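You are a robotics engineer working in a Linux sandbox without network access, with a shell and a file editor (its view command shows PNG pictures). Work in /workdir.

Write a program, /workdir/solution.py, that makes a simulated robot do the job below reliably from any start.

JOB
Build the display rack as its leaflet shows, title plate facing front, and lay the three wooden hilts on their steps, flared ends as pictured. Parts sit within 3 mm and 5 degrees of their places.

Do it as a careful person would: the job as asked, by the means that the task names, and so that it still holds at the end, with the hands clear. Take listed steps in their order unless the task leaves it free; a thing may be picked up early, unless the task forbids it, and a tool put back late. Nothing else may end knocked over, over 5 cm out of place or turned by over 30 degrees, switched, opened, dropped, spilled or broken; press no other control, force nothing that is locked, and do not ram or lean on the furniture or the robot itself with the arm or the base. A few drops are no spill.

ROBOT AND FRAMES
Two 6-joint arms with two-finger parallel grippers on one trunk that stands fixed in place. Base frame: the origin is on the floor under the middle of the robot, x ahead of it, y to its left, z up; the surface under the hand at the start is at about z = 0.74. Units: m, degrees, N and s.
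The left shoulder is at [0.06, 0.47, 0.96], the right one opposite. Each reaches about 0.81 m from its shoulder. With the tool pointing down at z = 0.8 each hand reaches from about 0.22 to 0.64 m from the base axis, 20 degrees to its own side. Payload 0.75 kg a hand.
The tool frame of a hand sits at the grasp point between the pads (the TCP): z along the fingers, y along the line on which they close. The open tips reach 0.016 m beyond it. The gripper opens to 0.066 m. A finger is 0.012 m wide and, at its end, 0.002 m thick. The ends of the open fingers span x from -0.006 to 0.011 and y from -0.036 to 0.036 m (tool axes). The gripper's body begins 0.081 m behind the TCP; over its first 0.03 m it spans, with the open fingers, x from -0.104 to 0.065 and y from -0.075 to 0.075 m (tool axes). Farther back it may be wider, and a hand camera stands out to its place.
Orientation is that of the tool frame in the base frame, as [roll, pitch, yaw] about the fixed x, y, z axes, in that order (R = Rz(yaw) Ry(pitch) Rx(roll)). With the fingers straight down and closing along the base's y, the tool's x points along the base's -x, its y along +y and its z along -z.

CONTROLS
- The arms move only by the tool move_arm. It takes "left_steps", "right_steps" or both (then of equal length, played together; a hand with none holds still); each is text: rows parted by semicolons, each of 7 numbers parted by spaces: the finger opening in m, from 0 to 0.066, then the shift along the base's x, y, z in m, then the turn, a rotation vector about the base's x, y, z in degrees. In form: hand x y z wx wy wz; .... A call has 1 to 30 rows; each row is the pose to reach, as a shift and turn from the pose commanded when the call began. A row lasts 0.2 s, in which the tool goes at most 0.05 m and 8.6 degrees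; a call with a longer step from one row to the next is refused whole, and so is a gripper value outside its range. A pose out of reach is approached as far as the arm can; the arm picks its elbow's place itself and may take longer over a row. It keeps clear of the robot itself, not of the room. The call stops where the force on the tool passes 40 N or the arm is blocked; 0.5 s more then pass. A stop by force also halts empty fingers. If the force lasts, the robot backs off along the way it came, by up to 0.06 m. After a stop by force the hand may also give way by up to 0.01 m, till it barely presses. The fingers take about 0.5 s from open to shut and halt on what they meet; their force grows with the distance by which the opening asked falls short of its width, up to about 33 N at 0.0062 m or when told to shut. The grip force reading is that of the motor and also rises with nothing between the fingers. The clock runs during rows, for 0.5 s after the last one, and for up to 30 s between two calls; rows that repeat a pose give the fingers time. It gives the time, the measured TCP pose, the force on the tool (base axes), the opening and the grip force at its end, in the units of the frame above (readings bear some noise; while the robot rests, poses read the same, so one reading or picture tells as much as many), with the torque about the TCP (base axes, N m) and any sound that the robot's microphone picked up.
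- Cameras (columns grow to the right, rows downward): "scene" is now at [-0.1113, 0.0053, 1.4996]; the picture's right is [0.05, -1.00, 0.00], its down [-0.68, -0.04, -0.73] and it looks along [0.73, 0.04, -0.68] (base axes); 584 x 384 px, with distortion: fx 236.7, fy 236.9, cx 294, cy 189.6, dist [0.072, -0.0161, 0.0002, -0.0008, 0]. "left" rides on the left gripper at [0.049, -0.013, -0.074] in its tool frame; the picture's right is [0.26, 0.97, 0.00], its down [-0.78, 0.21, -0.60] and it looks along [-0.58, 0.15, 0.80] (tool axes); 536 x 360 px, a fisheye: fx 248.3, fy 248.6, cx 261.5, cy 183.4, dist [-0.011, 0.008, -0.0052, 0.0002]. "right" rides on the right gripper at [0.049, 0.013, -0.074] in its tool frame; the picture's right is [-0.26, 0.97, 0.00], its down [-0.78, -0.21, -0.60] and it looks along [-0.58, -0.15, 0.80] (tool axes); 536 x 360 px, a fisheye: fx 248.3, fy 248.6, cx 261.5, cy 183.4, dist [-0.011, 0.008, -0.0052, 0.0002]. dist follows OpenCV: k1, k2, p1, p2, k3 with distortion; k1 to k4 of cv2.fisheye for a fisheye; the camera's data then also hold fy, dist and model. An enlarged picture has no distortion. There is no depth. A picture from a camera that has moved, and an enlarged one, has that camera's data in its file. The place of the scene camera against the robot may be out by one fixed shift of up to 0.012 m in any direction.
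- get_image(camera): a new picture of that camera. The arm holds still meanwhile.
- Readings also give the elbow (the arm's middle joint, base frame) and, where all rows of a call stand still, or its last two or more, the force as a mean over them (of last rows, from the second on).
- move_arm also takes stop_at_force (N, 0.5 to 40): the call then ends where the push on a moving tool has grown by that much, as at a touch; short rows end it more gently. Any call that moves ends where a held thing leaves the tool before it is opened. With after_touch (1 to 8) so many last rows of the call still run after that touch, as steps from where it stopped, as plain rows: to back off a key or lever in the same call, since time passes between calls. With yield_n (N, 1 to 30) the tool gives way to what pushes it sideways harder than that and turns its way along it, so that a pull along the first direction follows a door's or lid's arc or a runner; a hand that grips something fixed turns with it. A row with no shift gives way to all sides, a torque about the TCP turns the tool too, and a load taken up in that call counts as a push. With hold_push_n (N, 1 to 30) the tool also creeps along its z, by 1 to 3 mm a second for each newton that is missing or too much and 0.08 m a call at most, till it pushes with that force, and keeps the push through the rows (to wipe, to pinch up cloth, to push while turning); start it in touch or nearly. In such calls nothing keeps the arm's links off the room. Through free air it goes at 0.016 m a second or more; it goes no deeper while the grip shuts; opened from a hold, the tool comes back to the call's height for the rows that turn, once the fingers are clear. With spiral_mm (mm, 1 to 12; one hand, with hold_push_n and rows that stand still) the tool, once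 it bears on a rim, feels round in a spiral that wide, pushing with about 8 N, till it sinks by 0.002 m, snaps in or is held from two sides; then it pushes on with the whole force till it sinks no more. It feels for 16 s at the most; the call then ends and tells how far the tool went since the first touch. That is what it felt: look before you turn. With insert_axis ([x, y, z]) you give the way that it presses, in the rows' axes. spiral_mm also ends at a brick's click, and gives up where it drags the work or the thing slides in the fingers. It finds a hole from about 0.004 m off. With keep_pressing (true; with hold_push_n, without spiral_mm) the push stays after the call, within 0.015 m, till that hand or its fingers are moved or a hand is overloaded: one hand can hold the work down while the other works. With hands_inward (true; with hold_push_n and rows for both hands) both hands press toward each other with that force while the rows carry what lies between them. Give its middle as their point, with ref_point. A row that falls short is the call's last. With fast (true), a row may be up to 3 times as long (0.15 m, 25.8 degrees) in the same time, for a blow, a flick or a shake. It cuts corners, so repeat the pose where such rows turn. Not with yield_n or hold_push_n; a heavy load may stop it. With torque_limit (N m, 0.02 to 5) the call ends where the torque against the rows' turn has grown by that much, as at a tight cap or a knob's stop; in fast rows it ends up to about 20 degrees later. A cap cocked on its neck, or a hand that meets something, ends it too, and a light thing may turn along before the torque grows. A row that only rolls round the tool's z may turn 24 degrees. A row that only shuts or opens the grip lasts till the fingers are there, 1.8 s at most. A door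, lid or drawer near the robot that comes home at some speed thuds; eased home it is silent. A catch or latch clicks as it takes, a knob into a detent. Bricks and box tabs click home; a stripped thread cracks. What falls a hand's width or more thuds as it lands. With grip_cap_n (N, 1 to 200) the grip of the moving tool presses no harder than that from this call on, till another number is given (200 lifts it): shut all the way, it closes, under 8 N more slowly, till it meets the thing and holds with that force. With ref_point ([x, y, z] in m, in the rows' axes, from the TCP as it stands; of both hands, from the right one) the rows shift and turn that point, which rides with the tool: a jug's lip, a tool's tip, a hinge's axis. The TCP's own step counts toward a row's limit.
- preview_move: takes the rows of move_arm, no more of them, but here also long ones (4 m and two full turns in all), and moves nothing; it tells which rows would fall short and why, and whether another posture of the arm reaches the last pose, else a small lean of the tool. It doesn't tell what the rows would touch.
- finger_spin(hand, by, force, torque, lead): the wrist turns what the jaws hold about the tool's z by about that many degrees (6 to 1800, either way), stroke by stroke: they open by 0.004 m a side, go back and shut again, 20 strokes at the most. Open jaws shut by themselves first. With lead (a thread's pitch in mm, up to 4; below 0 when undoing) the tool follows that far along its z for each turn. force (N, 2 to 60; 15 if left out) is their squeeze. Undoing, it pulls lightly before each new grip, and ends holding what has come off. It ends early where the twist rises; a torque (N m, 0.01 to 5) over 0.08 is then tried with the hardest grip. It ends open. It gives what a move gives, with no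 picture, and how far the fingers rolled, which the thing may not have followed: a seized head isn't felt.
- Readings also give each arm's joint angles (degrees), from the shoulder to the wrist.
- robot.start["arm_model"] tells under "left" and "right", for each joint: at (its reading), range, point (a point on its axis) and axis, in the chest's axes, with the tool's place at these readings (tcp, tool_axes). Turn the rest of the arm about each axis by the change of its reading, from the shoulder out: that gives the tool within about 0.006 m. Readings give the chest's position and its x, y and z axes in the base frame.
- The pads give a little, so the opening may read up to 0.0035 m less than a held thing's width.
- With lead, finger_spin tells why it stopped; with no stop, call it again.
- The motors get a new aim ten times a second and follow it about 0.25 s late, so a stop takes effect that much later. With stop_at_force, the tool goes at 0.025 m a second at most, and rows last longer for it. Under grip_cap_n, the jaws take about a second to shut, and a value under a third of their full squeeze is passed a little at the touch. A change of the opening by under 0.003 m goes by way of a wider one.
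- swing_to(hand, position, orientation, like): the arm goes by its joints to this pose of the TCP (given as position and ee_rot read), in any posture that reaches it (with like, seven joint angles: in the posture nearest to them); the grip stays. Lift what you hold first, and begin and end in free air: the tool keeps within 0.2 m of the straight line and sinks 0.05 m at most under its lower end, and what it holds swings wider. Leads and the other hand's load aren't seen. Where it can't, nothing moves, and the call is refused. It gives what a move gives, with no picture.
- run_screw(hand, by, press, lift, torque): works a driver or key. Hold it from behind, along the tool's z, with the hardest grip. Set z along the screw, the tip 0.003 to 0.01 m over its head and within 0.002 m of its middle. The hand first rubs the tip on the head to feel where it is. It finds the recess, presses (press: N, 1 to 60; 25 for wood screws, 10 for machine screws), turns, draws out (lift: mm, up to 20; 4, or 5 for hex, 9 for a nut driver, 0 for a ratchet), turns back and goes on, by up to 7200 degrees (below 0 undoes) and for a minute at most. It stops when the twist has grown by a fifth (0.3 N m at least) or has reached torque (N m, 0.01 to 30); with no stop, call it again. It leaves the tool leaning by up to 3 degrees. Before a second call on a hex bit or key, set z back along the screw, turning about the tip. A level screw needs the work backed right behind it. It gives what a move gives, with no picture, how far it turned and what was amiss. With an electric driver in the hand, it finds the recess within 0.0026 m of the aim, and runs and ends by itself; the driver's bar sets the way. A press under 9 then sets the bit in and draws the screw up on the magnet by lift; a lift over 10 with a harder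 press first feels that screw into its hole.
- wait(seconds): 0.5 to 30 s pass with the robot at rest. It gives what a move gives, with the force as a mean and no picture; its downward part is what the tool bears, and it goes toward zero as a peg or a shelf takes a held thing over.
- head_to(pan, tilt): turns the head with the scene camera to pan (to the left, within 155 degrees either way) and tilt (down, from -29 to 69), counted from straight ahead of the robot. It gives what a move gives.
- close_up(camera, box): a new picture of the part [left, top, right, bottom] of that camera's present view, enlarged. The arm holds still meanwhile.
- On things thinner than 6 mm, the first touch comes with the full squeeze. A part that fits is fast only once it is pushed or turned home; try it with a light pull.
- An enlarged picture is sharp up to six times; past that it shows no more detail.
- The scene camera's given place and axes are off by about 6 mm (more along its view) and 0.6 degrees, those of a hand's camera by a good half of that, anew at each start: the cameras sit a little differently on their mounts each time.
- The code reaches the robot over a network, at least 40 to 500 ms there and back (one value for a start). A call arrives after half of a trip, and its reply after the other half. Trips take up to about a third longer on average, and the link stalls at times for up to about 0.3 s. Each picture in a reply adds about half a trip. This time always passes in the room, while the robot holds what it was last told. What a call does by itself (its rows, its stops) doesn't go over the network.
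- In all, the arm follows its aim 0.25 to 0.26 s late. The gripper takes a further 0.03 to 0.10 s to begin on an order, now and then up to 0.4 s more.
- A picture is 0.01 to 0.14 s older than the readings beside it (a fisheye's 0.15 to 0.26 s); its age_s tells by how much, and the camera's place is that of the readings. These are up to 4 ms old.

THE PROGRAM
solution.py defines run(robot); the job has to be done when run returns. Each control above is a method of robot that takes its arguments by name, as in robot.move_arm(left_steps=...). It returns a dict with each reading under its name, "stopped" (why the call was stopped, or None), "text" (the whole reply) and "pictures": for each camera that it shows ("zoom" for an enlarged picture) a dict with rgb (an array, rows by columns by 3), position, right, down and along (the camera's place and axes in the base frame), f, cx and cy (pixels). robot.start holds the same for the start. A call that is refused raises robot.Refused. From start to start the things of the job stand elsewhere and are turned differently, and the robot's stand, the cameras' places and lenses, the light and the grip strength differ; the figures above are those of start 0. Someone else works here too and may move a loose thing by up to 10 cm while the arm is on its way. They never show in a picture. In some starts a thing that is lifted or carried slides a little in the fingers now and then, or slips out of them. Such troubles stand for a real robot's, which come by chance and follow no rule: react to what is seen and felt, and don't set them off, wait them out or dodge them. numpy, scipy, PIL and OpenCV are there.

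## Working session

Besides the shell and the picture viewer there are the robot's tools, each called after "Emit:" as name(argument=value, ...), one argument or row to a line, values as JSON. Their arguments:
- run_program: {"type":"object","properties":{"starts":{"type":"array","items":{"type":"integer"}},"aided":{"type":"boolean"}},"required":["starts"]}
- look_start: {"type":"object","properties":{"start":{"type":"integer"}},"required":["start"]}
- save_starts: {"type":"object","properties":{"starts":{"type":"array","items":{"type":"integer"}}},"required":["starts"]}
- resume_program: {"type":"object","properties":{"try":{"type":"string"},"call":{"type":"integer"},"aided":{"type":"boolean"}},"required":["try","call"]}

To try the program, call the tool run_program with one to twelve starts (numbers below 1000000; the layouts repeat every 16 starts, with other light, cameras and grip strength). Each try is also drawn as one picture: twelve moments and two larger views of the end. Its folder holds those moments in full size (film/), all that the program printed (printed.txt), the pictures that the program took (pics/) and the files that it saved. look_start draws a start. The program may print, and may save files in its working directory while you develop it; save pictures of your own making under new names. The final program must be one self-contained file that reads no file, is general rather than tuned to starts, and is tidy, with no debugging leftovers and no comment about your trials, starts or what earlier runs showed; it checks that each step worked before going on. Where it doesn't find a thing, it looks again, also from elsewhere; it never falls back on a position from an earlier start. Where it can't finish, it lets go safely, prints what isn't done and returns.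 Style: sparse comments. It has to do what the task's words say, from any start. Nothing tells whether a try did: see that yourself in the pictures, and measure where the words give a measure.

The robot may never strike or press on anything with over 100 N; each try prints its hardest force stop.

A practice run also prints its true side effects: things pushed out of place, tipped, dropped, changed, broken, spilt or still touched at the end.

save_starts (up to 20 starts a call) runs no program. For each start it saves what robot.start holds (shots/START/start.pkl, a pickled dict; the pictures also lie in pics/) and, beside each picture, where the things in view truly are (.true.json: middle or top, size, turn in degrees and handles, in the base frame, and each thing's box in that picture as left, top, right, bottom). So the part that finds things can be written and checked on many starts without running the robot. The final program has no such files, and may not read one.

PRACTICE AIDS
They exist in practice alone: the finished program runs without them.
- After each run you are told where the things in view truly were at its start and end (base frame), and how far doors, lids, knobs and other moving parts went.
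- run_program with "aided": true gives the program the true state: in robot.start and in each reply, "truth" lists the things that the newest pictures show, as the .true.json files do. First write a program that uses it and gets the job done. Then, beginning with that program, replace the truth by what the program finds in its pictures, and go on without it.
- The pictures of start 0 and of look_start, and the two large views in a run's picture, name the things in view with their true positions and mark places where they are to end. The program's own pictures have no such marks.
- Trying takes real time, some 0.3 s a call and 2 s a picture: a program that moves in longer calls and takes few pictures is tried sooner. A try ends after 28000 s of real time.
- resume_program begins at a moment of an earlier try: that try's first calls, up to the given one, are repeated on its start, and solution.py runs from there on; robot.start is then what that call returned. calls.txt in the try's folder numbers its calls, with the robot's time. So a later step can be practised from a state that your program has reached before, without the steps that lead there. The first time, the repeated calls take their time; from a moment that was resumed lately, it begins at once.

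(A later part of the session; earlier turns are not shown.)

```bash
cd /workdir && cat exp/debug.py mk.py; cat src/a_geom.py src/c_kin.py
```

```text
import pickle, time, traceback
np.set_printoptions(precision=2,suppress=True,linewidth=220)
RESUME=None; STOP_AFTER=None
LOG=[]; STATES={}; OUT=open('trace.txt','w')
def say(*a): print(*a,file=OUT,flush=True)
class Wrap:
    def __init__(s,r,n=0): s.r=r; s.start=r.start; s.Refused=r.Refused; s.n=n; s.t=0; s.pic=0
    def __getattr__(s,n):
        def f(**k):
            o=getattr(s.r,n)(**k); s.n+=1; s.t=o.get('time',s.t); s.last=o
            LOG.append((s.n,n,k,{a:b for a,b in o.items() if a not in('pictures','text')}))
            snd=[l for l in o['text'].split('\n') if 'sound' in l.lower() or 'hear' in l.lower()]
            if snd: say('   SOUND',s.n,snd)
            return o
        return f
def overlay(view,marks,gain=1.3):
    im=np.ascontiguousarray((255*(view.rgb/255.)**(1/gain)).astype(np.uint8)[...,::-1])
    for m in marks:
        uv=view.project(apply(m.thing.world,m.P)); sup=getattr(m,'support',np.zeros(len(m)))
        for p,s in zip(uv,sup): cv2.circle(im,(int(p[0]*16),int(p[1]*16)),11,(0,255,0) if s>0.4 else (0,0,255),-1,cv2.LINE_AA,4)
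    return im
def mmdeg(d): return np.r_[d[:3]*1000,np.degrees(d[3:])].round(1)
def diff(A,B): return np.r_[(B-A)[:3,3]*1000,np.degrees(logr(B[:3,:3]@A[:3,:3].T))]
def toolinfo(T): z=T[:3,2]; return 'tilt %2.0f az %4.0f camz %.1f'%(between(z,-EZ),np.degrees(np.arctan2(z[1],z[0])),(T@nominal_mount(1))[2,2])
def patch(cls):
    def deco(f):
        old=getattr(cls,f.__name__); setattr(cls,f.__name__,lambda self,*a,**k:f(old,self,*a,**k))
    return deco
@patch(Job)
def look(old,self,arm,parts=(),hosts=()):
    t=time.process_time(); before=[p.world@pose(p.kind.centre) for p in parts]; rel=[p.T for p in parts]; hb=[h.world for h in hosts]; c0=arm.camera.T
    fit=old(self,arm,parts,hosts); n=self.robot.n
    s='  look %d %s q%.2f/%d cam %s'%(n,arm.name[0],*fit.quality(),mmdeg(offset(c0,arm.camera.T)))
    for p,T in zip(parts,rel): C=pose(p.kind.centre); s+=' | %s %.2f/%d %s'%(p.name,p.merit,fit.quality(p)[1],mmdeg(offset(T@C,p.T@C)))
    for h,T in zip(hosts,hb): s+=' | host %.2f/%d %s'%(*fit.quality(h),diff(T,h.world)[:3].round(1))
    say(s,'%.1fs'%(time.process_time()-t)); cv2.imwrite('o_%04d.jpg'%n,overlay(fit.views[0],fit.marks),[1,88])
    return fit
@patch(Job)
def close_on(old,self,arm,part,grasp):
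    T=part.world@grasp.T; say(' close_on',self.robot.n,arm.name,part.name,toolinfo(T),'at',(apply(grasp.T,[0.003,0,0.013])*1000).round(),'w',grasp.width,'centre',(part.centre*1000).round(1))
    try: old(self,arm,part,grasp)
    finally: say('   closed',self.robot.n,'width %.1f'%arm.width,'off',diff(T,arm.tool.world))
@patch(Job)
def set_in(old,self,arm,goal):
    T=arm.tool_for(goal.world); q=arm.solve(T,0); self.goal=goal; self.pushes=0; self.tries=0
    say(' set_in',self.robot.n,goal.name,arm.name,toolinfo(T),None if q is None else np.degrees(q).round()); part=arm.held
    old(self,arm,goal); say('   result',diff(goal.world,part.world),'merit %.2f'%part.merit)
    SUM.append('%d/%d'%(self.pushes,self.tries))
@patch(Arm)
def inch(old,self,T,point,way,**k):
    j=JOB[0]; g=j.goal; want=T@inv(self.tool.T)@self.held.T; w0=self.way; q0=self.q; old(self,T,point,way,**k)
    e=g.error(self.held.world); ew=g.error(want)
    j.pushes+=bool(k); j.tries+=abs(ew[0]-g.depth-4)<0.01
    say('   %s %d h %.1f->%.1f aim %s err %s rot %s dq %s F %s'%('PUSH' if k else 'inch',j.robot.n,ew[0]-g.depth,e[0]-g.depth,ew[1].round(1),(e[1]-ew[1]).round(2),diff(want,self.held.world)[3:],(np.degrees(self.q-q0)*w0)[:3],self.force.round()))
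@patch(Job)
def drive_home(old,self,arm,goal):
    r=old(self,arm,goal); say('   home',self.robot.n,r,diff(goal.world,arm.held.world),'w %.1f'%arm.width); return r
@patch(Job)
def hand_over(old,self,giver,X,grasp): say(' hand_over',self.robot.n,(X[:3,3]*1000).round(),toolinfo(giver.tool_for(X))); SUM.append('H'); old(self,giver,X,grasp)
@patch(Job)
def put_down(old,self,arm): say(' put_down',self.robot.n); SUM.append('PUT'); old(self,arm)
@patch(Job)
def search(old,self,kind): say(' search',self.robot.n,kind.name); SUM.append('SEARCH'); old(self,kind)
@patch(Job)
def sight(old,self,arm,part):
    r=old(self,arm,part)
    if not r: say('   NOT AS EXPECTED',part.merit); SUM.append('moved')
    return r
@patch(Job)
def recover(old,self,*a): say(' RECOVER',self.robot.n,traceback.format_exc().strip().split('\n')[-1],[a.width for a in self.arms.values()]); SUM.append('T'); old(self,*a)
@patch(Bench)
def hunt(old,self,*a,**k):
    n=len(self.parts); t=time.process_time(); old(self,*a,**k)
    say('  hunt %.1fs'%(time.process_time()-t),k,[(p.name,round(p.merit,2),(p.centre*1000).round().astype(int).tolist(),round(between(p.world[:3,2],EZ))) for p in self.parts[n:]])
ARM=('base','mount','error','doubt','told','bias','way','aim','q','opening','width','mount_quality')
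def snapshot(j):
    b=j.bench; fr=[None,b.plinth,j.arms[1].camera,j.arms[-1].camera]+b.parts
    return dict(parts=[(p.name,p.T,fr.index(p.parent),p.placed,getattr(p,'play',None)) for p in b.parts],plinth=b.plinth.T,head=(b.head.T,b.head.cov),
        whole=dict(f=b.whole.f[0],fy=b.whole.f[1],cx=b.whole.c[0],cy=b.whole.c[1],model=b.whole.model,dist=b.whole.k,shape=b.whole.rgb.shape),
        arms={s:({k:copy.deepcopy(getattr(a,k)) for k in ARM},a.tool.T,fr.index(a.held)) for s,a in j.arms.items()},goals=[fr.index(g.part) if g.part in fr else 0 for g in j.goals])
def restore(j,st):
    b=j.bench; K={k.name:k for k in b.kinds}; b.parts=[Part(K[p[0]],p[1],FLAT) for p in st['parts']]; fr=[None,b.plinth,j.arms[1].camera,j.arms[-1].camera]+b.parts
    for p,d in zip(b.parts,st['parts']): p.parent,p.placed,p.play,p.merit=fr[d[2]],d[3],d[4],0.8
    b.plinth.T=st['plinth']; b.head=Frame(st['head'][0]); b.head.cov=st['head'][1]; b.whole=View(dict(st['whole'],rgb=np.zeros(st['whole']['shape'],np.uint8)),b.head)
    for s,(d,T,h) in st['arms'].items():
        a=j.arms[s]; a.__dict__.update(d); a.tool.T=T; a.held=fr[h]; a.place(a.q)
        for sd,f in zip(SIDES,a.fingers): f.T=at(0,sd*a.width/2,0)
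    for g,i in zip(j.goals,st['goals']): g.part=fr[i]
@patch(Job)
def advance(old,self,goal):
    STATES[self.robot.n]=snapshot(self); pickle.dump(STATES,open('states.pkl','wb')); say('-- state',self.robot.n,goal.name,'t=%.0f'%self.robot.t); old(self,goal)
class Done(BaseException): pass
@patch(Job)
def achieve(old,self,goal):
    if goal.part: return
    SUM.clear(); say('=====',goal.name,self.robot.n)
    try: old(self,goal)
    finally: ALL.append('%s: %s'%(goal.name.replace(' saddle of step ','').replace('right','R').replace('left','L'),' '.join(SUM)))
    if STOP_AFTER and goal.name==STOP_AFTER: raise Done
SUM=[]; ALL=[]; JOB=[]
@patch(Job)
def __init__(old,self,robot):
    if RESUME:
        keep=Arm.anchor,Arm.calibrate; Arm.anchor=lambda s:None; Arm.calibrate=lambda s,v:None; robot.start=RESUME['start']
    old(self,robot); JOB.append(self)
    if RESUME: Arm.anchor,Arm.calibrate=keep; restore(self,RESUME['state']); self.get_bearings=lambda:None
_run=run
def run(robot):
    robot=Wrap(robot,RESUME['call'] if RESUME else 0); t=time.time()
    st=dict(robot.start); st['pictures']={k:dict(p,rgb=np.zeros((8,8,3),np.uint8)) for k,p in st.get('pictures',{}).items()}; STATES['start']=RESUME['start'] if RESUME else st
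    try: _run(robot)
    except Done: pass
    except Exception: say(traceback.format_exc()); print(traceback.format_exc()[-900:])
    finally:
        pickle.dump(LOG,open('log.pkl','wb')); print(' | '.join(ALL)); print('calls',robot.n,'sim %.0f real %.0f cpu %.0f'%(robot.t,time.time()-t,time.process_time()))
        if JOB: pickle.dump([(p.name,p.centre,p.world) for p in JOB[0].bench.parts],open('end.pkl','wb'))
"""./py mk.py [stop=NAME] [resume=RUN:CALL] [extra files]: debug build"""
import sys,glob,pickle,base64,zlib
s=''.join(open(f).read() for f in sorted(glob.glob('/workdir/src/*.py')))+open('/workdir/exp/debug.py').read()
for a in sys.argv[1:]:
    if a.startswith('stop='): s+='\nSTOP_AFTER=%r\n'%a[5:]
    elif a.startswith('resume='):
        run,call=a[7:].split(':'); S=pickle.load(open('/workdir/runs/%s/states.pkl'%run,'rb'))
        s+='\nimport base64,zlib\nRESUME=pickle.loads(zlib.decompress(base64.b64decode(%r)))\n'%base64.b64encode(zlib.compress(pickle.dumps(dict(start=S['start'],state=S[int(call)],call=int(call)))))
    else: s+=open(a).read()
compile(s,'solution.py','exec'); open('/workdir/solution.py','w').write(s)
import copy
import functools
import itertools

import cv2
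import numpy as np
from scipy.linalg import block_diag
from scipy.optimize import lsq_linear
from scipy.spatial import ConvexHull
from scipy.spatial.transform import Rotation

MM = 0.001
EX, EY, EZ = np.eye(3)


# ---------------------------------------------------------------- poses

def unit(v):
    v = np.asarray(v, float)
    return v / np.maximum(np.linalg.norm(v, axis=-1, keepdims=True), 1e-12)


def rotv(v):
    return cv2.Rodrigues(np.asarray(v, float))[0]


def rot(axis, degrees):
    return rotv(unit(axis) * np.radians(degrees))


def logr(R):
    return Rotation.from_matrix(R).as_rotvec()


def angle(R):
    return np.degrees(np.arccos(np.clip((np.trace(R[:3, :3]) - 1) / 2, -1, 1)))


def between(a, b):
    return np.degrees(np.arccos(np.clip(unit(a) @ unit(b), -1, 1)))


def align(a, b):
    c = np.cross(a, b)
    return rot(c, between(a, b)) if np.linalg.norm(c) > 1e-9 else np.eye(3)


def pose(p=(0, 0, 0), R=None):
    T = np.eye(4)
    T[:3, 3] = p
    if R is not None:
        T[:3, :3] = R
    return T


def at(x, y, z, yaw=0):
    return pose(np.array([x, y, z]) * MM, rot(EZ, yaw))


def inv(T):
    return pose(-T[:3, :3].T @ T[:3, 3], T[:3, :3].T)


def apply(T, P):
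    return np.asarray(P) @ T[:3, :3].T + T[:3, 3]


def shifted(T, d):
    return pose(T[:3, 3] + d, T[:3, :3])


def nudge(T, d):
    return T @ pose(d[:3], rotv(d[3:]))


def offset(A, B):
    D = inv(A) @ B
    return np.r_[D[:3, 3], logr(D[:3, :3])]


def gap(A, B):
    return np.linalg.norm(A[:3, 3] - B[:3, 3]), angle(A[:3, :3].T @ B[:3, :3])


def blend(A, B, s):
    return pose(A[:3, 3] + s * (B[:3, 3] - A[:3, 3]), rotv(s * logr(B[:3, :3] @ A[:3, :3].T)) @ A[:3, :3])


def spread(mm, degrees):
    return np.r_[np.broadcast_to(mm, 3) * MM, np.radians(np.broadcast_to(degrees, 3))]


# ---------------------------------------------------------------- shapes

class Convex:
    def __init__(self, points):
        hull = ConvexHull(points)
        self.points = np.asarray(points)[hull.vertices]
        planes = np.unique(np.round(hull.equations, 6), axis=0)
        self.n, self.d = planes[:, :3], planes[:, 3]
        self.centre = (self.points.min(0) + self.points.max(0)) / 2
        self.radius = np.linalg.norm(self.points - self.centre, axis=1).max()
        pitch = max(2.5 * MM, self.radius / 14)
        ends = [hull.points[np.intersect1d(hull.simplices[i], hull.simplices[j])]
                for i, near in enumerate(hull.neighbors) for j in near
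                if i < j and hull.equations[i, :3] @ hull.equations[j, :3] < 0.999]
        skin = np.vstack([np.linspace(a, b, 2 + int(np.linalg.norm(a - b) / pitch)) for a, b in ends])
        self.skin = np.unique(np.round(skin, 5), axis=0)

    def moved(self, T):
        other = copy.copy(self)
        other.n = self.n @ T[:3, :3].T
        other.d = self.d - other.n @ T[:3, 3]
        other.centre, other.skin = apply(T, self.centre), apply(T, self.skin)
        return other

    def distance(self, P):
        return (P @ self.n.T + self.d).max(-1)

    def blocks(self, eye, P, grow):
        ray = P - eye
        s = np.clip(ray @ (self.centre - eye) / (ray * ray).sum(1), 0, 1)
        near = np.linalg.norm(eye + s[:, None] * ray - self.centre, axis=1) < self.radius + 2 * abs(grow)
        if near.any():
            rate = ray[near] @ self.n.T
            rate[np.abs(rate) < 1e-12] = 1e-12
            t = (grow - self.d - self.n @ eye) / rate
            enter = np.where(rate < 0, t, 0).max(1)
            leave = np.where(rate > 0, t, 1).min(1)
            near[near] = np.maximum(enter, 0) < np.minimum(leave, 1)
        return near


class Shape:
    """Edges to look for and convex solids that hide them. Built in mm, kept in m."""

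    def __init__(self, tone=0):
        self.tone = tone
        self.rows, self.cones, self.solids, self.groups = [], [], [], 0
        self._table = None

    def edge(self, a, b, n1, n2, bevel=0.0, weight=1.0, sign=0, outline=False, same=False):
        self.groups += not same
        self.rows.append(np.r_[np.multiply(a, MM), np.multiply(b, MM), n1, n2, bevel * MM, weight, sign,
                               outline, self.groups])
        return self

    @property
    def table(self):
        if self._table is None:
            self._table = np.array(self.rows).reshape(-1, 17)
        return self._table

    @property
    def points(self):
        return np.vstack([s.points for s in self.solids])

    def solid(self, points):
        self.solids.append(Convex(np.asarray(points, float) * MM))
        return self

    def block(self, x, y, z):
        return self.solid(list(itertools.product(x, y, z)))

    def box(self, x, y, z, bevel=0.0, foot=0.0, weight=1.0):
        ends = (x, y, z)
        for k in range(3):
            i, j = (k + 1) % 3, (k + 2) % 3
            for a, b in itertools.product((0, 1), (0, 1)):
                p = np.zeros((2, 3))
                p[:, k], p[:, i], p[:, j] = ends[k], ends[i][a], ends[j][b]
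                w = foot if p[:, 2].max() == z[0] else 1
                if w:
                    self.edge(*p, np.eye(3)[i] * (2 * a - 1), np.eye(3)[j] * (2 * b - 1), bevel, w * weight)
        return self.block(x, y, z)

    def slab(self, outline, half, bevel=0.0, skip=()):
        """An anticlockwise outline in x, z drawn out along y."""
        p = np.array(outline, float)
        side = unit(np.roll(p, -1, 0) - p)
        normal = np.c_[side[:, 1], np.zeros(len(p)), -side[:, 0]]
        for i in range(len(p)):
            j = (i + 1) % len(p)
            if i not in skip:
                for s in (-1, 1):
                    self.edge([p[i, 0], s * half, p[i, 1]], [p[j, 0], s * half, p[j, 1]], normal[i], s * EY, bevel)
            convex = side[i, 0] * side[j, 1] - side[i, 1] * side[j, 0] > 0
            if convex or not (i in skip or j in skip):
                self.edge([p[j, 0], -half, p[j, 1]], [p[j, 0], half, p[j, 1]], normal[i], normal[j],
                          bevel * convex, 1 if convex else 0.5)
        return self

    def rim(self, corners, normal, weight=1.0, sign=0, curved=False):
        """The mouth of a hole; sign 1 says that the hole is the darker side."""
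        c = np.array(corners, float)
        for i, (a, b) in enumerate(zip(c, np.roll(c, -1, 0))):
            inward = unit(np.cross(normal, b - a))
            inward *= np.sign(inward @ (c.mean(0) - a))
            self.edge(a, b, normal, inward, -1, weight, sign, same=curved and i % 4 > 0)
        return self

    def slot(self, x, y, z, length, width, sign=1):
        return self.rim([[x + i * length / 2, y + j * width / 2, z]
                         for i, j in ((-1, -1), (1, -1), (1, 1), (-1, 1))], EZ, sign=sign)

    def bore(self, x, y, z, radius, up=1):
        a = np.arange(16) * np.pi / 8
        r = radius * 1.013
        return self.rim(np.c_[x + r * np.cos(a), y + r * np.sin(a), np.full(16, z)], up * EZ, sign=1, curved=True)

    def turned(self, profile, x=0.0, y=0.0, creases=(), body=None, outline=True):
        """A profile of (z, radius) points turned about an axis along z."""
        p = np.array(profile, float)
        side = unit(np.diff(p, axis=0))
        normal = np.c_[-side[:, 1], side[:, 0]]
        a = np.arange(25) * np.pi / 12
        ring = np.c_[np.cos(a), np.sin(a), np.zeros(25)]
        centre = np.array([x, y, 0.0])
        for i in range(len(p) - 1) if outline else ():
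            if abs(side[i, 0]) > 0.3:
                self.groups += 2
                self.cones.append((centre * MM, p[i] * MM, p[i + 1] * MM, normal[i], self.groups))
            if i and side[i - 1, 0] * side[i, 1] - side[i - 1, 1] * side[i, 0] < -0.3 or i in creases:
                c = centre + p[i, 0] * EZ + ring * p[i, 1] * 1.006
                for k in range(24):
                    out = unit(ring[k] + ring[k + 1])
                    self.edge(c[k], c[k + 1], *(n[0] * EZ + n[1] * out for n in normal[i - 1:i + 1]),
                              outline=i not in creases, same=k % 6 > 0)
        for piece in body or [profile]:
            self.solid([centre + z * EZ + r * e for z, r in piece for e in ring[:24:2]])
        return self

    def edges(self, eye):
        """Rows of a, b, outward, weight, sign, group of the edges that face the eye."""
        e = self.table
        a, b, n1, n2 = e[:, 0:3], e[:, 3:6], e[:, 6:9], e[:, 9:12]
        bevel, weight, sign, outline, group = e[:, 12:].T
        sight = unit(eye - (a + b) / 2)
        f1, f2 = (n1 * sight).sum(1), (n2 * sight).sum(1)
        hole = bevel < 0
        contour = ~hole & (np.minimum(f1, f2) < 0.04)
        keep = np.where(hole, f1 > 0.12, (np.maximum(f1, f2) > 0.05) & (contour | (outline == 0)))
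        mid = unit(n1 + n2)
        across = unit(np.cross(b - a, sight))
        across *= np.sign((across * mid).sum(1))[:, None]
        out = np.where(contour[:, None], across, mid)
        move = np.maximum(bevel, 0)[:, None] * (out - mid / np.maximum((mid * n1).sum(1), 0.3)[:, None])
        out = np.where(hole[:, None], -n2, out)
        sign = np.where(contour, self.tone, sign)
        weight = weight * np.where(contour | hole, 1, 0.6)
        rows = [np.c_[a + move, b + move, out, weight, sign, group][keep]]
        for centre, p, q, n, group in self.cones:
            v = eye - centre
            c = (n[1] * p[1] + n[0] * (p[0] - v[2])) / (n[1] * np.hypot(v[0], v[1]) + 1e-12)
            for k in (0, 1) if abs(c) < 0.97 else ():
                phi = np.arctan2(v[1], v[0]) + (2 * k - 1) * np.arccos(c)
                d = np.array([np.cos(phi), np.sin(phi), 0])
                rows.append(np.r_[centre + p[0] * EZ + p[1] * d, centre + q[0] * EZ + q[1] * d,
                                  n[0] * EZ + n[1] * d, 1, self.tone, group - k][None])
        return np.vstack(rows)


class Obstacles:
    def __init__(self, solids):
        self.solids = solids
        self.n = np.vstack([s.n for s in solids])
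        self.d = np.concatenate([s.d for s in solids])
        self.first = np.cumsum([0] + [len(s.d) for s in solids[:-1]])

    def clearance(self, placed, enough=30 * MM, floor=-1.0):
        """The least distance to shapes at poses, or about so; gives up below the floor."""
        for T, shape in placed:
            for solid in shape.solids:
                rough = np.maximum.reduceat(self.n @ apply(T, solid.centre) + self.d, self.first) - solid.radius
                near = np.flatnonzero(rough < enough)
                mine = solid.moved(T) if len(near) else None
                for i in near[np.argsort(rough[near])]:
                    other = self.solids[i]
                    if mine.distance(other.centre) - other.radius < enough:
                        enough = min(enough, other.distance(mine.skin).min(), mine.distance(other.skin).min())
                        if enough < floor:
                            return enough
        return enough


def solids_of(placed):
    return [solid.moved(T) for T, shape in placed for solid in shape.solids]


def carried(sigma, X):
    """The covariance of a pose at X in a frame whose own pose has that spread."""
    A = np.kron(np.eye(2), X[:3, :3].T)
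    A[:3, 3:] = X[:3, :3].T @ np.cross(np.eye(3), X[:3, 3]).T
    return A @ np.diag(np.square(sigma)) @ A.T


# ---------------------------------------------------------------- kinematics

JOINTS = [0, 1, 3, 4, 5, 6]
UPPER_ARM, FOREARM, HAND = np.array([0.05955, 0, 0.3]), 0.3, 0.1997


def rz(a):
    c, s = np.cos(a), np.sin(a)
    return np.array([[c, -s, 0], [s, c, 0], [0, 0, 1]])


def ry(a):
    c, s = np.cos(a), np.sin(a)
    return np.array([[c, 0, s], [0, 1, 0], [-s, 0, c]])


class Chain:
    """One arm; joint angles in radians, without the dummy third joint."""

    def __init__(self, model, chest):
        self.shoulder = np.array(chest) + model["point"][1]
        self.way = np.sign(model["axis"][0][2])
        self.low, self.high = np.radians(np.array(model["range"])[JOINTS]).T

    def links(self, q):
        base = rz(self.way * q[0])
        upper, fore = base @ ry(q[1]), base @ ry(q[1] + q[2])
        elbow = self.shoulder + upper @ UPPER_ARM
        wrist = elbow + fore[:, 2] * FOREARM
        rolled = fore @ rz(self.way * q[3])
        tool = rolled @ ry(q[4]) @ rz(self.way * q[5])
        axes = np.array([self.way * EZ, base[:, 1], base[:, 1], self.way * fore[:, 2], rolled[:, 1],
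                         self.way * tool[:, 2]])
        points = np.array([self.shoulder, self.shoulder, elbow, wrist, wrist, wrist])
        return pose(wrist + tool[:, 2] * HAND, tool), axes, points

    def fk(self, q):
        return self.links(q)[0]

    def jacobian(self, q):
        """Motion of the tool in its own axes by the joints."""
        T, axes, points = self.links(q)
        return np.vstack([(np.cross(axes, T[:3, 3] - points) @ T[:3, :3]).T, (axes @ T[:3, :3]).T])

    def solutions(self, T, margin=0.0):
        d = T[:3, 3] - T[:3, 2] * HAND - self.shoulder
        upper, reach = np.linalg.norm(UPPER_ARM), np.linalg.norm(d)
        c = (reach ** 2 - upper ** 2 - FOREARM ** 2) / (2 * upper * FOREARM)
        if abs(c) > 1:
            return []
        bend, crank = np.arccos(c), np.arctan2(UPPER_ARM[0], UPPER_ARM[2])
        waist = np.arctan2(d[1], d[0])
        lean = np.arctan2(np.hypot(d[0], d[1]), d[2]) - np.arctan2(FOREARM * np.sin(bend), upper + FOREARM * c)
        M = (rz(waist) @ ry(lean + bend)).T @ T[:3, :3]
        found = []
        for s in (1, -1):
            q = np.array([self.way * waist, lean - crank, bend + crank, self.way * np.arctan2(s * M[1, 2], s * M[0, 2]),
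                          s * np.arccos(np.clip(M[2, 2], -1, 1)), self.way * np.arctan2(s * M[2, 1], -s * M[2, 0])])
            if (q > self.low + margin).all() and (q < self.high - margin).all():
                found.append(q)
        return found

    def ik(self, T, near, margin=0.0):
        found = self.solutions(T, margin)
        return min(found, key=lambda q: np.abs(q - near).sum()) if found else None

    def from_reading(self, angles, T):
        """The joint angles, sharpened by the finer reading of the tool's place."""
        q = np.radians(np.array(angles)[JOINTS])
        w = np.r_[np.full(3, 1 / (0.1 * MM)), np.full(3, 1 / np.radians(0.1))]
        A = np.vstack([self.jacobian(q) * w[:, None], np.eye(6) / np.radians(0.1)])
        return q + np.linalg.lstsq(A, np.r_[offset(self.fk(q), T) * w, np.zeros(6)], rcond=None)[0]


def read_pose(reply, side):
    return pose(reply[side + "_position"], Rotation.from_euler("xyz", reply[side + "_ee_rot"], degrees=True).as_matrix())
```

```bash
cd /workdir; head -c 9000 runs/017_start33/trace.txt
```

```text
  hunt 35.3s {} [('title plate', np.float64(0.89), [-153, 0, 16], 0), ('upright', np.float64(0.76), [58, 215, 53], 0), ('upright', np.float64(0.75), [58, 285, 53], 0), ('red hilt', np.float64(0.75), [28, -310, 22], 90), ('brown hilt', np.float64(0.69), [-122, -310, 22], 90), ('cream hilt', np.float64(0.66), [-46, -310, 21], 89), ('saddle', np.float64(0.88), [-153, 143, 15], 0), ('rail', np.float64(0.88), [160, -369, 7], 0), ('peg', np.float64(0.87), [204, 265, 30], 0), ('saddle', np.float64(0.8), [-148, 394, 15], 0), ('peg', np.float64(0.78), [158, 280, 30], 0), ('saddle', np.float64(0.73), [-6, 416, 15], 0), ('saddle', np.float64(0.71), [-104, 298, 15], 0), ('saddle', np.float64(0.62), [72, 398, 15], 1)]
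  look 14 r q0.70/635 cam [  6.9   4.9 -19.5   1.2  -0.2  -1. ] 2.0s
  look 16 r q0.68/429 cam [ 0.2 -1.6 -0.6  0.4 -0.  -0.4] 1.4s
  look 19 r q0.67/764 cam [ 0.8  1.2  0.1  0.7 -0.7  0.7] 1.9s
  look 22 l q0.77/918 cam [ 21.7  12.7 -20.5   1.7  -1.4   2.5] 2.3s
  look 24 l q0.77/655 cam [ 2.3 -3.4  0.1  0.3 -0.2  0.6] 1.7s
  look 27 l q0.70/1074 cam [ 0.5  1.2  3.1  0.6 -0.1 -0.6] 2.5s
===== right upright 28
-- state 28 right upright t=101
  look 31 l q0.74/666 cam [ 0.7 -4.1 -3.5  1.4 -0.2 -0.7] | upright 0.83/159 [-0.4 -0.1  0.4  0.1  0.1 -0. ] 1.8s
  look 33 l q0.75/596 cam [ 1.1 -1.4  1.9  0.3 -0.2  0.3] | upright 0.83/201 [-0.1 -0.   0.   0.   0.2  0.2] 0.9s
 close_on 33 left upright tilt 45 az    1 camz -1.0 at [-14.   0.  24.] w 19 centre [ 57.7 215.2  53.7]
   closed 37 width 18.2 off [ 0.99  0.23 -0.44 -0.06  0.05  0.38]
  look 40 l q0.72/720 cam [ 0.7 -0.8  0.1  0.1  0.   0.2] | upright 0.76/235 [-1.2 -0.2 -0.6  0.2  0.2  0. ] 1.3s
-- state 40 right upright t=124
 set_in 40 right upright left tilt 45 az   -0 camz -1.0 [ 66.  65.  42. -49.  60. -91.]
  look 42 l q0.72/602 cam [ 1.4  2.3 -0.8 -0.4  0.1  0.4] | upright 0.72/234 [ 0.1 -0.1 -0.  -0.3 -0.  -0.3] | host 0.84/99 [ 0.1  0.5 -0. ] 1.2s
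  look 45 l q0.74/559 cam [-0.2 -3.3  0.9  0.2 -0.1 -0.2] | upright 0.77/233 [-0.   0.1  0.   0.2  0.1  0.1] | host 0.85/118 [-0.3  0.2  0. ] 1.1s
   inch 46 h 4.0->4.8 aim [-0.5  0.3  0. ] err [0.33 0.13 0.  ] rot [0.23 0.23 0.68] dq [0.04 0.26 0.53] F [-6. 13.  1.]
   inch 47 h 1.8->1.8 aim [-0.1  0.   0. ] err [ 0.39 -1.57  0.  ] rot [0.22 0.25 0.11] dq [0.04 0.45 0.33] F [-6. 14.  1.]
   inch 48 h 0.9->-0.3 aim [-0.  0.  0.] err [ 0.17 -0.47  0.  ] rot [0.35 0.31 0.26] dq [ 0.01  0.13 -0.13] F [ 2. -8.  0.]
   PUSH 49 h -4.5->-0.3 aim [-0.  0.  0.] err [ 0.17 -0.47  0.  ] rot [0.35 0.31 0.26] dq [-0.  0. -0.] F [-4.  7.  3.]
  look 52 l q0.73/566 cam [ 0.2 -0.9  0.3  0.1 -0.  -0.1] | upright 0.77/234 [-0.   0.1  0.   0.2  0.   0. ] | host 0.84/116 [ 0.1 -0.  -0. ] 1.0s
   inch 53 h 4.0->3.3 aim [-0.5  0.5  0. ] err [-0.52  0.79  0.  ] rot [0.   0.22 0.16] dq [ 0.15  0.43 -0.1 ] F [-5. 12.  3.]
   inch 54 h 1.8->2.1 aim [-0.1  0.2  0. ] err [0.35 0.29 0.  ] rot [ 0.01 -0.03 -0.04] dq [0.04 0.32 0.26] F [-6. 12.  2.]
   inch 55 h 0.9->2.3 aim [0.  0.2 0. ] err [ 0.81 -1.26  0.  ] rot [-0.49 -0.18  0.01] dq [0.   0.06 0.07] F [-4.  8.  2.]
  look 58 l q0.75/535 cam [ 0.1 -0.6  0.1 -0.  -0.   0. ] | upright 0.77/233 [ 0.  -0.1 -0.  -0.1  0.  -0. ] | host 0.85/119 [ 0.1  0.1 -0. ] 1.3s
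   inch 59 h 4.0->3.3 aim [-0.5  0.5  0. ] err [-0.26 -0.76  0.  ] rot [-0.18  0.08  0.02] dq [0.02 0.93 1.15] F [-5. 13.  3.]
   inch 60 h 1.8->1.8 aim [-0.1  0.2  0. ] err [0.73 0.81 0.  ] rot [ 0.09 -0.26  0.5 ] dq [0.   0.6  0.71] F [-6. 14.  1.]
   inch 61 h 0.9->1.7 aim [0.  0.2 0. ] err [ 0.73 -1.79  0.  ] rot [-0.12 -0.32 -0.14] dq [0.01 0.03 0.01] F [-3.  5.  2.]
  look 64 l q0.74/549 cam [ 0.4 -0.6 -0.   0.  -0.   0. ] | upright 0.77/233 [0.  0.  0.  0.1 0.  0.1] | host 0.84/116 [ 0.2 -0.2 -0. ] 1.2s
   inch 65 h 4.0->4.7 aim [-0.5  0.5  0. ] err [-0.35 -0.22  0.  ] rot [-0.04 -0.06  0.09] dq [0.02 0.39 0.04] F [-5. 10.  2.]
   inch 66 h 1.8->4.1 aim [-0.1  0.2  0. ] err [ 0.88 -1.43  0.  ] rot [-0.23 -0.57 -0.11] dq [0.01 0.28 0.14] F [-2.  5.  2.]
   inch 67 h 0.9->-0.5 aim [-0.   0.2  0. ] err [-0.31  0.49  0.  ] rot [ 0.22 -0.25  0.21] dq [0.03 0.52 0.32] F [-5. 13.  2.]
   PUSH 68 h -4.5->-3.3 aim [-0.   0.2  0. ] err [-0.06 -0.12  0.  ] rot [ 0.17 -0.3   0.1 ] dq [-0.    0.35  0.13] F [-1.  2.  3.]
  look 71 l q0.78/499 cam [ 0.1 -0.5 -0.  -0.  -0.  -0. ] | upright 0.81/233 [ 0.1 -0.1 -0.1 -0.1  0.6  0.1] | host 0.88/108 [ 0.1  0.2 -0. ] 1.1s
   home 71 True [0.3  0.06 0.54 0.14 0.08 0.28] w 18.2
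  look 75 l q0.75/534 cam [ 0.5 -0.4 -0.2 -0.   0.1 -0. ] | upright 0.89/164 [-0.5 -0.1  0.1  0.  -0.2 -0. ] | host 0.88/103 [-0.3 -0.2 -0. ] 1.1s
   result [ 0.3   0.15  0.6   0.15 -0.09  0.28] merit 0.89
===== left upright 75
-- state 75 left upright t=167
  look 77 l q0.72/652 cam [-1.1  0.2 -1.5  0.4  0.1  0.1] | upright 0.83/171 [-0.7  0.4 -0.4  0.7  0.4  0.5] 1.3s
  look 79 l q0.69/714 cam [-0.1 -0.3  1.   0.   0.1  0.1] | upright 0.77/216 [-0.  -0.3  0.3 -0.6 -0.1 -0.4] 1.2s
 close_on 79 left upright tilt 15 az    1 camz -0.9 at [ 8.  0. 37.] w 19 centre [ 57.4 285.3  53.3]
   closed 83 width 18.5 off [ 0.77 -0.65 -0.21 -0.06  0.08 -0.1 ]
  look 86 l q0.65/607 cam [-0.6 -0.7  0.9  0.1 -0.  -0. ] | upright 0.70/248 [ 0.  -0.6  0.6  1.2  0.   0.1] 1.5s
-- state 86 left upright t=184
 set_in 86 left upright left tilt 15 az   -5 camz -0.9 [  48.   44.   70.  -14.   55. -123.]
  look 88 l q0.68/649 cam [-1.2 -2.  -1.2  0.1 -0.1 -0.1] | upright 0.70/248 [-0.  -0.2 -0.1 -0.3  0.2 -0.2] | host 0.64/58 [ 0.1 -0.5 -0. ] 1.5s
  look 91 l q0.70/577 cam [ 1.3  1.1 -1.  -0.1  0.   0. ] | upright 0.74/255 [-0.   0.  -0.   0.1  0.   0.1] | host 0.71/58 [-0.1  0.1  0. ] 1.3s
   inch 92 h 4.0->3.1 aim [-0.3 -0.5  0. ] err [-0.64 -0.03  0.  ] rot [0.45 0.38 0.05] dq [0.02 0.07 0.05] F [ 1. -2.  1.]
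   inch 93 h 1.8->1.5 aim [-0.  -0.1  0. ] err [-0.25  0.22  0.  ] rot [0.32 0.31 0.04] dq [ 0.12 -0.    0.35] F [ 1. -1.  1.]
   PUSH 94 h -4.5->-4.6 aim [0. 0. 0.] err [0.5  0.72 0.  ] rot [-0.08 -0.17  0.1 ] dq [0.07 0.03 1.29] F [ 1. -1.  2.]
  look 97 l q0.72/526 cam [ 0.4  0.4  0.8  0.  -0.1  0.1] | upright 0.77/255 [-0.1  0.1  0.1  0.2  0.6  0. ] | host 0.73/67 [-0.2 -0.3  0. ] 1.3s
   home 97 True [ 0.42  0.46  0.66 -0.09  0.18  0.11] w 18.5
  look 101 l q0.75/611 cam [ 0.4 -0.9  0.3 -0.   0.1  0. ] | upright 0.88/190 [ 0.  -0.2 -0.5  0.6 -0.   0.2] | host 0.77/84 [0.  0.2 0. ] 1.5s
   result [0.6  0.49 0.16 0.54 0.14 0.21] merit 0.88
===== rail 101
-- state 101 rail t=205
  look 105 r q0.48/357 cam [ 2.4 -2.  -7.9  1.3 -1.3  0.2] | rail 0.25/127 [-1.7 -7.7  1.   0.7  2.3 -1. ] 1.4s
  hunt 0.3s {'thorough': True, 'enough': 0.5} []
   NOT AS EXPECTED 0.24897444228159094
 search 105 rail
  hunt 9.4s {} [('rail', np.float64(0.88), [255, -351, 7], 0)]
-- state 112 rail t=232
 RECOVER 112 <run_path>.Trouble: no grasp takes the rail to its place [38.0, 28.0]
-- state 112 rail t=232
 RECOVER 112 <run_path>.Trouble: no grasp takes the rail to its place [38.0, 28.0]
-- state 112 rail t=232
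 RECOVER 112 <run_path>.Trouble: no grasp takes the rail to its place [38.0, 28.0]
-- state 112 rail t=232
 RECOVER 112 <run_path>.Trouble: no grasp takes the rail to its place [38.0, 28.0]
-- state 112 rail t=232
 RECOVER 112 <run_path>.Trouble: no grasp takes the rail to its place [38.0, 28.0]
-- state 112 rail t=232
 RECOVER 112 <run_path>.Trouble: no grasp takes the rail to its place [38.0, 28.0]
-- state 112 rail t=232
```

```bash
cd /workdir && awk '/===== rail/{f=1} f' runs/017_start32/trace.txt | cut -c1-190 | head -60
```

```text
===== rail 95
-- state 95 rail t=202
  look 99 r q0.74/329 cam [  1.7  -4.3 -14.5   1.4   2.5  -0.5] | rail 0.86/91 [-0.1 -0.4  2.1 -2.5 -2.3  0.2] 1.0s
  look 101 r q0.73/261 cam [ 0.5 -0.8  1.3 -0.1 -0.  -0.2] | rail 0.78/101 [ 0.5  0.4  1.  -0.5 -0.4  0.3] 0.6s
 close_on 101 right rail tilt 47 az   55 camz -1.0 at [-104.    0.   -0.] w 24 centre [ 151.7 -364.9    9.6]
   closed 105 width 23.3 off [ 1.4  -0.6  -0.49 -0.14 -0.18 -0.24]
  look 108 r q0.64/414 cam [-0.4  0.4  1.5  0.4  0.2  0.3] | rail 0.74/94 [ 1.9  1.9 -2.2 -0.5 -0.1  0.7] 1.1s
-- state 108 rail t=232
 set_in 108 rail right tilt 45 az   90 camz -1.0 [25. 43. 82. 57. 48. 76.]
  look 110 r q0.64/386 cam [ 0.   0.5  0.9  0.4 -0.  -0.2] | rail 0.78/94 [ 0.1 -0.5  1.1  0.4 -0.8 -0.4] | host 0.00/0 [0. 0. 0.] | host 0.00/0 [0. 0. 0.] 1.2s
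  look 113 r q0.61/410 cam [-0.2  0.3  0.6  0.2 -0.  -0.1] | rail 0.75/95 [-0.  -0.2  0.6  0.5 -0.4 -0.2] | host 0.00/0 [0. 0. 0.] | host 0.00/0 [0. 0. 0.] 1.1s
   inch 114 h 4.0->4.4 aim [-0.5  0.  -0.3] err [ 0.8  0.  -1.2] rot [0.01 0.34 0.18] dq [0.43 0.05 0.73] F [-8. -3.  2.]
   inch 115 h 1.8->2.2 aim [-0.1  0.  -0. ] err [-0.88  0.    0.83] rot [ 0.32 -0.    0.51] dq [ 0.17 -0.    0.06] F [-8. -2.  1.]
   inch 116 h 0.9->-0.7 aim [-0.  0.  0.] err [1.7  0.   0.01] rot [ 0.2   0.11 -0.04] dq [ 0.41  0.   -0.02] F [-7. -2.  1.]
  look 119 r q0.61/407 cam [-0.1  0.2  0.4  0.2  0.1 -0. ] | rail 0.76/96 [ 0.  -0.   0.   0.5 -0.2 -0.1] | host 0.00/0 [0. 0. 0.] | host 0.00/0 [0. 0. 0.] 1.0s
   inch 120 h 4.0->4.9 aim [-0.5  0.  -0.3] err [-1.55  0.   -0.42] rot [0.14 0.21 0.11] dq [0.43 0.14 0.18] F [-6. -2.  2.]
   inch 121 h 1.8->0.7 aim [-0.1  0.  -0. ] err [0.12 0.   1.74] rot [ 0.15 -0.14  0.2 ] dq [0.48 0.07 0.71] F [-8. -2.  2.]
   inch 122 h 0.9->0.5 aim [-0.  0.  0.] err [ 2.78  0.   -1.71] rot [-0.33 -0.13 -0.22] dq [0.19 0.08 0.07] F [-4. -1.  1.]
  look 125 r q0.61/403 cam [ 0.  -0.2  0.3  0.2  0.  -0.1] | rail 0.74/96 [ 0.  -0.1  0.7  0.7 -0.6 -0.1] | host 0.00/0 [0. 0. 0.] | host 0.00/0 [0. 0. 0.] 1.0s
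   inch 126 h 4.0->4.3 aim [-0.5  0.  -0.3] err [ 0.25  0.   -0.84] rot [0.22 0.16 0.17] dq [0.44 0.1  0.25] F [-4. -1.  2.]
   inch 127 h 1.8->3.5 aim [-0.1  0.  -0. ] err [-1.16  0.   -1.28] rot [0.15 0.1  0.34] dq [ 0.12 -0.01  0.04] F [-7. -2.  1.]
   inch 128 h 0.9->0.6 aim [-0.  0.  0.] err [-1.02  0.   -0.1 ] rot [ 0.13 -0.09  0.54] dq [0.35 0.06 0.43] F [-8. -2.  1.]
  look 131 r q0.62/396 cam [-0.1  0.2  0.4  0.1  0.   0. ] | rail 0.74/95 [ 0.  -0.1  0.4  0.7 -0.3 -0. ] | host 0.00/0 [0. 0. 0.] | host 0.00/0 [0. 0. 0.] 1.0s
   inch 132 h 4.0->3.9 aim [-0.5  0.  -0.3] err [ 0.15  0.   -0.01] rot [ 0.14  0.56 -0.15] dq [0.58 0.04 0.3 ] F [-7. -1.  1.]
   inch 133 h 1.8->1.4 aim [-0.1  0.  -0. ] err [-1.42  0.   -2.68] rot [-0.35 -0.06  0.31] dq [0.48 0.03 0.21] F [-6. -1.  1.]
   inch 134 h 0.9->0.1 aim [-0.  0.  0.] err [1.68 0.   0.48] rot [ 0.08  0.17 -0.2 ] dq [0.   0.02 0.15] F [-6. -1.  1.]
  look 137 r q0.61/389 cam [-0.1  0.2  0.1  0.2  0.1 -0. ] | rail 0.73/95 [ 0.  -0.1  0.2  0.6 -0.1 -0.1] | host 0.00/0 [0. 0. 0.] | host 0.00/0 [0. 0. 0.] 1.0s
   inch 138 h 4.0->4.2 aim [-0.5  0.  -0.3] err [0.02 0.   1.01] rot [ 0.28  0.35 -0.06] dq [0.41 0.17 0.25] F [-7. -2.  2.]
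   inch 139 h 1.8->2.0 aim [-0.1  0.  -0. ] err [ 2.53  0.   -2.16] rot [-0.41 -0.26 -0.16] dq [0.51 0.02 0.37] F [-2. -1.  1.]
   inch 140 h 0.9->0.9 aim [-0.  0.  0.] err [-0.18  0.   -0.28] rot [-0.13  0.07  0.11] dq [ 0.04 -0.01  0.01] F [-6. -0.  1.]
   PUSH 141 h -9.0->-4.6 aim [-0.  0.  0.] err [5.68 0.   1.57] rot [ 0.24 -0.34 -0.58] dq [0.54 0.25 0.31] F [-1. -4.  2.]
  look 144 r q0.61/392 cam [ 0.   0.3  0.4  0.2  0.1 -0. ] | rail 0.74/94 [-0.  -0.2  0.5  0.4 -0.3 -0.1] | host 0.00/0 [0. 0. 0.] | host 0.00/0 [0. 0. 0.] 1.1s
   inch 145 h 4.0->3.5 aim [-0.3  0.  -0.1] err [0.29 0.   0.32] rot [ 0.06 -0.15  0.11] dq [0.65 0.17 0.98] F [-7. -2.  1.]
   inch 146 h 1.8->2.3 aim [0.1 0.  0.2] err [ 1.43  0.   -0.25] rot [ 0.    0.07 -0.26] dq [0.19 0.01 0.02] F [-6. -2.  1.]
   inch 147 h 0.9->0.6 aim [0.2 0.  0.2] err [-1.37  0.   -0.22] rot [-0.06  0.2   0.23] dq [0.2  0.1  0.31] F [-8. -1.  0.]
  look 150 r q0.61/386 cam [-0.5  0.2  0.2  0.2  0.  -0.1] | rail 0.75/95 [ 0.   0.2 -2.1  0.2  1.4  0.1] | host 0.00/0 [0. 0. 0.] | host 0.00/0 [0. 0. 0.] 1.0s
   inch 151 h 4.0->3.4 aim [-0.3  0.  -0.1] err [-0.62  0.    0.47] rot [-0.07  0.17  0.15] dq [0.07 0.54 0.2 ] F [-7. -2.  2.]
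   inch 152 h 1.8->1.2 aim [0.1 0.  0.2] err [-0.47  0.    0.04] rot [-0.12 -0.1   0.31] dq [0.26 0.17 0.35] F [-6. -2.  1.]
   inch 153 h 0.9->-0.1 aim [0.2 0.  0.2] err [2.57 0.   2.59] rot [ 0.31 -0.11 -0.19] dq [ 0.03  0.01 -0.03] F [-1. -0.  2.]
  look 156 r q0.60/389 cam [ 0.1 -0.2  0.4  0.1  0.   0. ] | rail 0.74/94 [-0.  -0.2  1.3  0.3 -1.  -0.1] | host 0.00/0 [0. 0. 0.] | host 0.00/0 [0. 0. 0.] 1.0s
   inch 157 h 4.0->4.4 aim [-0.3  0.  -0.1] err [ 0.89  0.   -1.07] rot [-0.06  0.12 -0.03] dq [0.73 0.12 1.16] F [-5. -2.  3.]
   inch 158 h 1.8->0.3 aim [0.1 0.  0.2] err [-1.74  0.   -0.95] rot [-0.05  0.2   0.24] dq [0.52 0.03 0.13] F [-7. -3.  1.]
   inch 159 h 0.9->-0.8 aim [0.2 0.  0.2] err [0.47 0.   1.62] rot [0.26 0.1  0.01] dq [0.01 0.01 0.17] F [-7. -2.  1.]
  look 162 r q0.61/387 cam [-0.2  0.2  0.2  0.2  0.1  0. ] | rail 0.75/93 [ 0.   0.2 -1.7  0.1  1.2  0.1] | host 0.00/0 [0. 0. 0.] | host 0.00/0 [0. 0. 0.] 0.9s
   inch 163 h 4.0->3.7 aim [-0.3  0.  -0.1] err [-0.8   0.    1.03] rot [0.07 0.15 0.13] dq [0.22 0.59 0.54] F [-8. -2.  2.]
   inch 164 h 1.8->3.0 aim [0.1 0.  0.2] err [ 2.43  0.   -0.88] rot [-0.11 -0.26 -0.13] dq [0.13 0.22 0.27] F [-5. -1.  1.]
   inch 165 h 0.9->-0.4 aim [0.2 0.  0.2] err [ 0.3   0.   -1.18] rot [-0.17  0.38 -0.19] dq [ 0.45 -0.03 -0.02] F [-5. -1.  1.]
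  look 168 r q0.61/393 cam [ 0.2  0.4  0.5  0.1 -0.   0. ] | rail 0.73/94 [-0.  -0.1  1.1  0.2 -0.9 -0.1] | host 0.00/0 [0. 0. 0.] | host 0.00/0 [0. 0. 0.] 1.0s
   inch 169 h 4.0->4.4 aim [-0.3  0.  -0.1] err [ 0.55  0.   -0.49] rot [ 0.23 -0.07  0.09] dq [0.65 0.16 0.76] F [-6. -1. -0.]
   inch 170 h 1.8->1.4 aim [0.1 0.  0.2] err [-1.04  0.    1.01] rot [0.14 0.15 0.48] dq [0.36 0.07 0.71] F [-8. -2.  2.]
   inch 171 h 0.9->1.2 aim [0.2 0.  0.2] err [ 0.21  0.   -1.87] rot [-0.36  0.39  0.1 ] dq [ 0.2  -0.07 -0.06] F [-4. -2.  2.]
  look 174 r q0.62/390 cam [-0.1  0.2  0.5  0.2  0.   0. ] | rail 0.75/93 [ 0.   0.1 -1.2  0.1  0.9  0. ] | host 0.00/0 [0. 0. 0.] | host 0.00/0 [0. 0. 0.] 0.9s
   inch 175 h 4.0->4.9 aim [-0.3  0.  -0.1] err [-1.08  0.   -0.27] rot [-0.1  -0.09  0.18] dq [0.01 0.18 0.14] F [-8. -3.  2.]
   inch 176 h 1.8->1.7 aim [0.1 0.  0.2] err [ 0.91  0.   -0.71] rot [-0.2  -0.03 -0.02] dq [0.4  0.21 0.51] F [-7. -1.  1.]
   inch 177 h 0.9->0.9 aim [0.2 0.  0.2] err [-1.11  0.    0.34] rot [0.07 0.31 0.24] dq [-0.01  0.18  0.19] F [-7. -1.  2.]
  look 180 r q0.62/391 cam [ 0.1  0.3  0.2  0.1  0.  -0. ] | rail 0.75/95 [ 0.   0.  -0.2  0.2  0.1  0. ] | host 0.00/0 [0. 0. 0.] | host 0.00/0 [0. 0. 0.] 0.7s
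   inch 181 h 4.0->4.0 aim [-0.3  0.  -0.1] err [0.79 0.   0.27] rot [-0.03  0.29 -0.11] dq [0.54 0.32 0.9 ] F [-8. -2.  2.]
   inch 182 h 1.8->1.8 aim [0.1 0.  0.2] err [-0.84  0.   -0.35] rot [-0.1  -0.07  0.16] dq [ 0.3  -0.   -0.02] F [-7. -2.  3.]
   inch 183 h 0.9->0.8 aim [0.2 0.  0.2] err [1.44 0.   2.18] rot [ 0.3  -0.07 -0.14] dq [-0.02  0.06  0.11] F [-4. -2.  1.]
  look 186 r q0.60/386 cam [-0.2  0.   0.2  0.1  0.   0. ] | rail 0.72/94 [-0.1 -0.2  1.6  0.2 -1.2 -0.2] | host 0.00/0 [0. 0. 0.] | host 0.00/0 [0. 0. 0.] 0.9s
```

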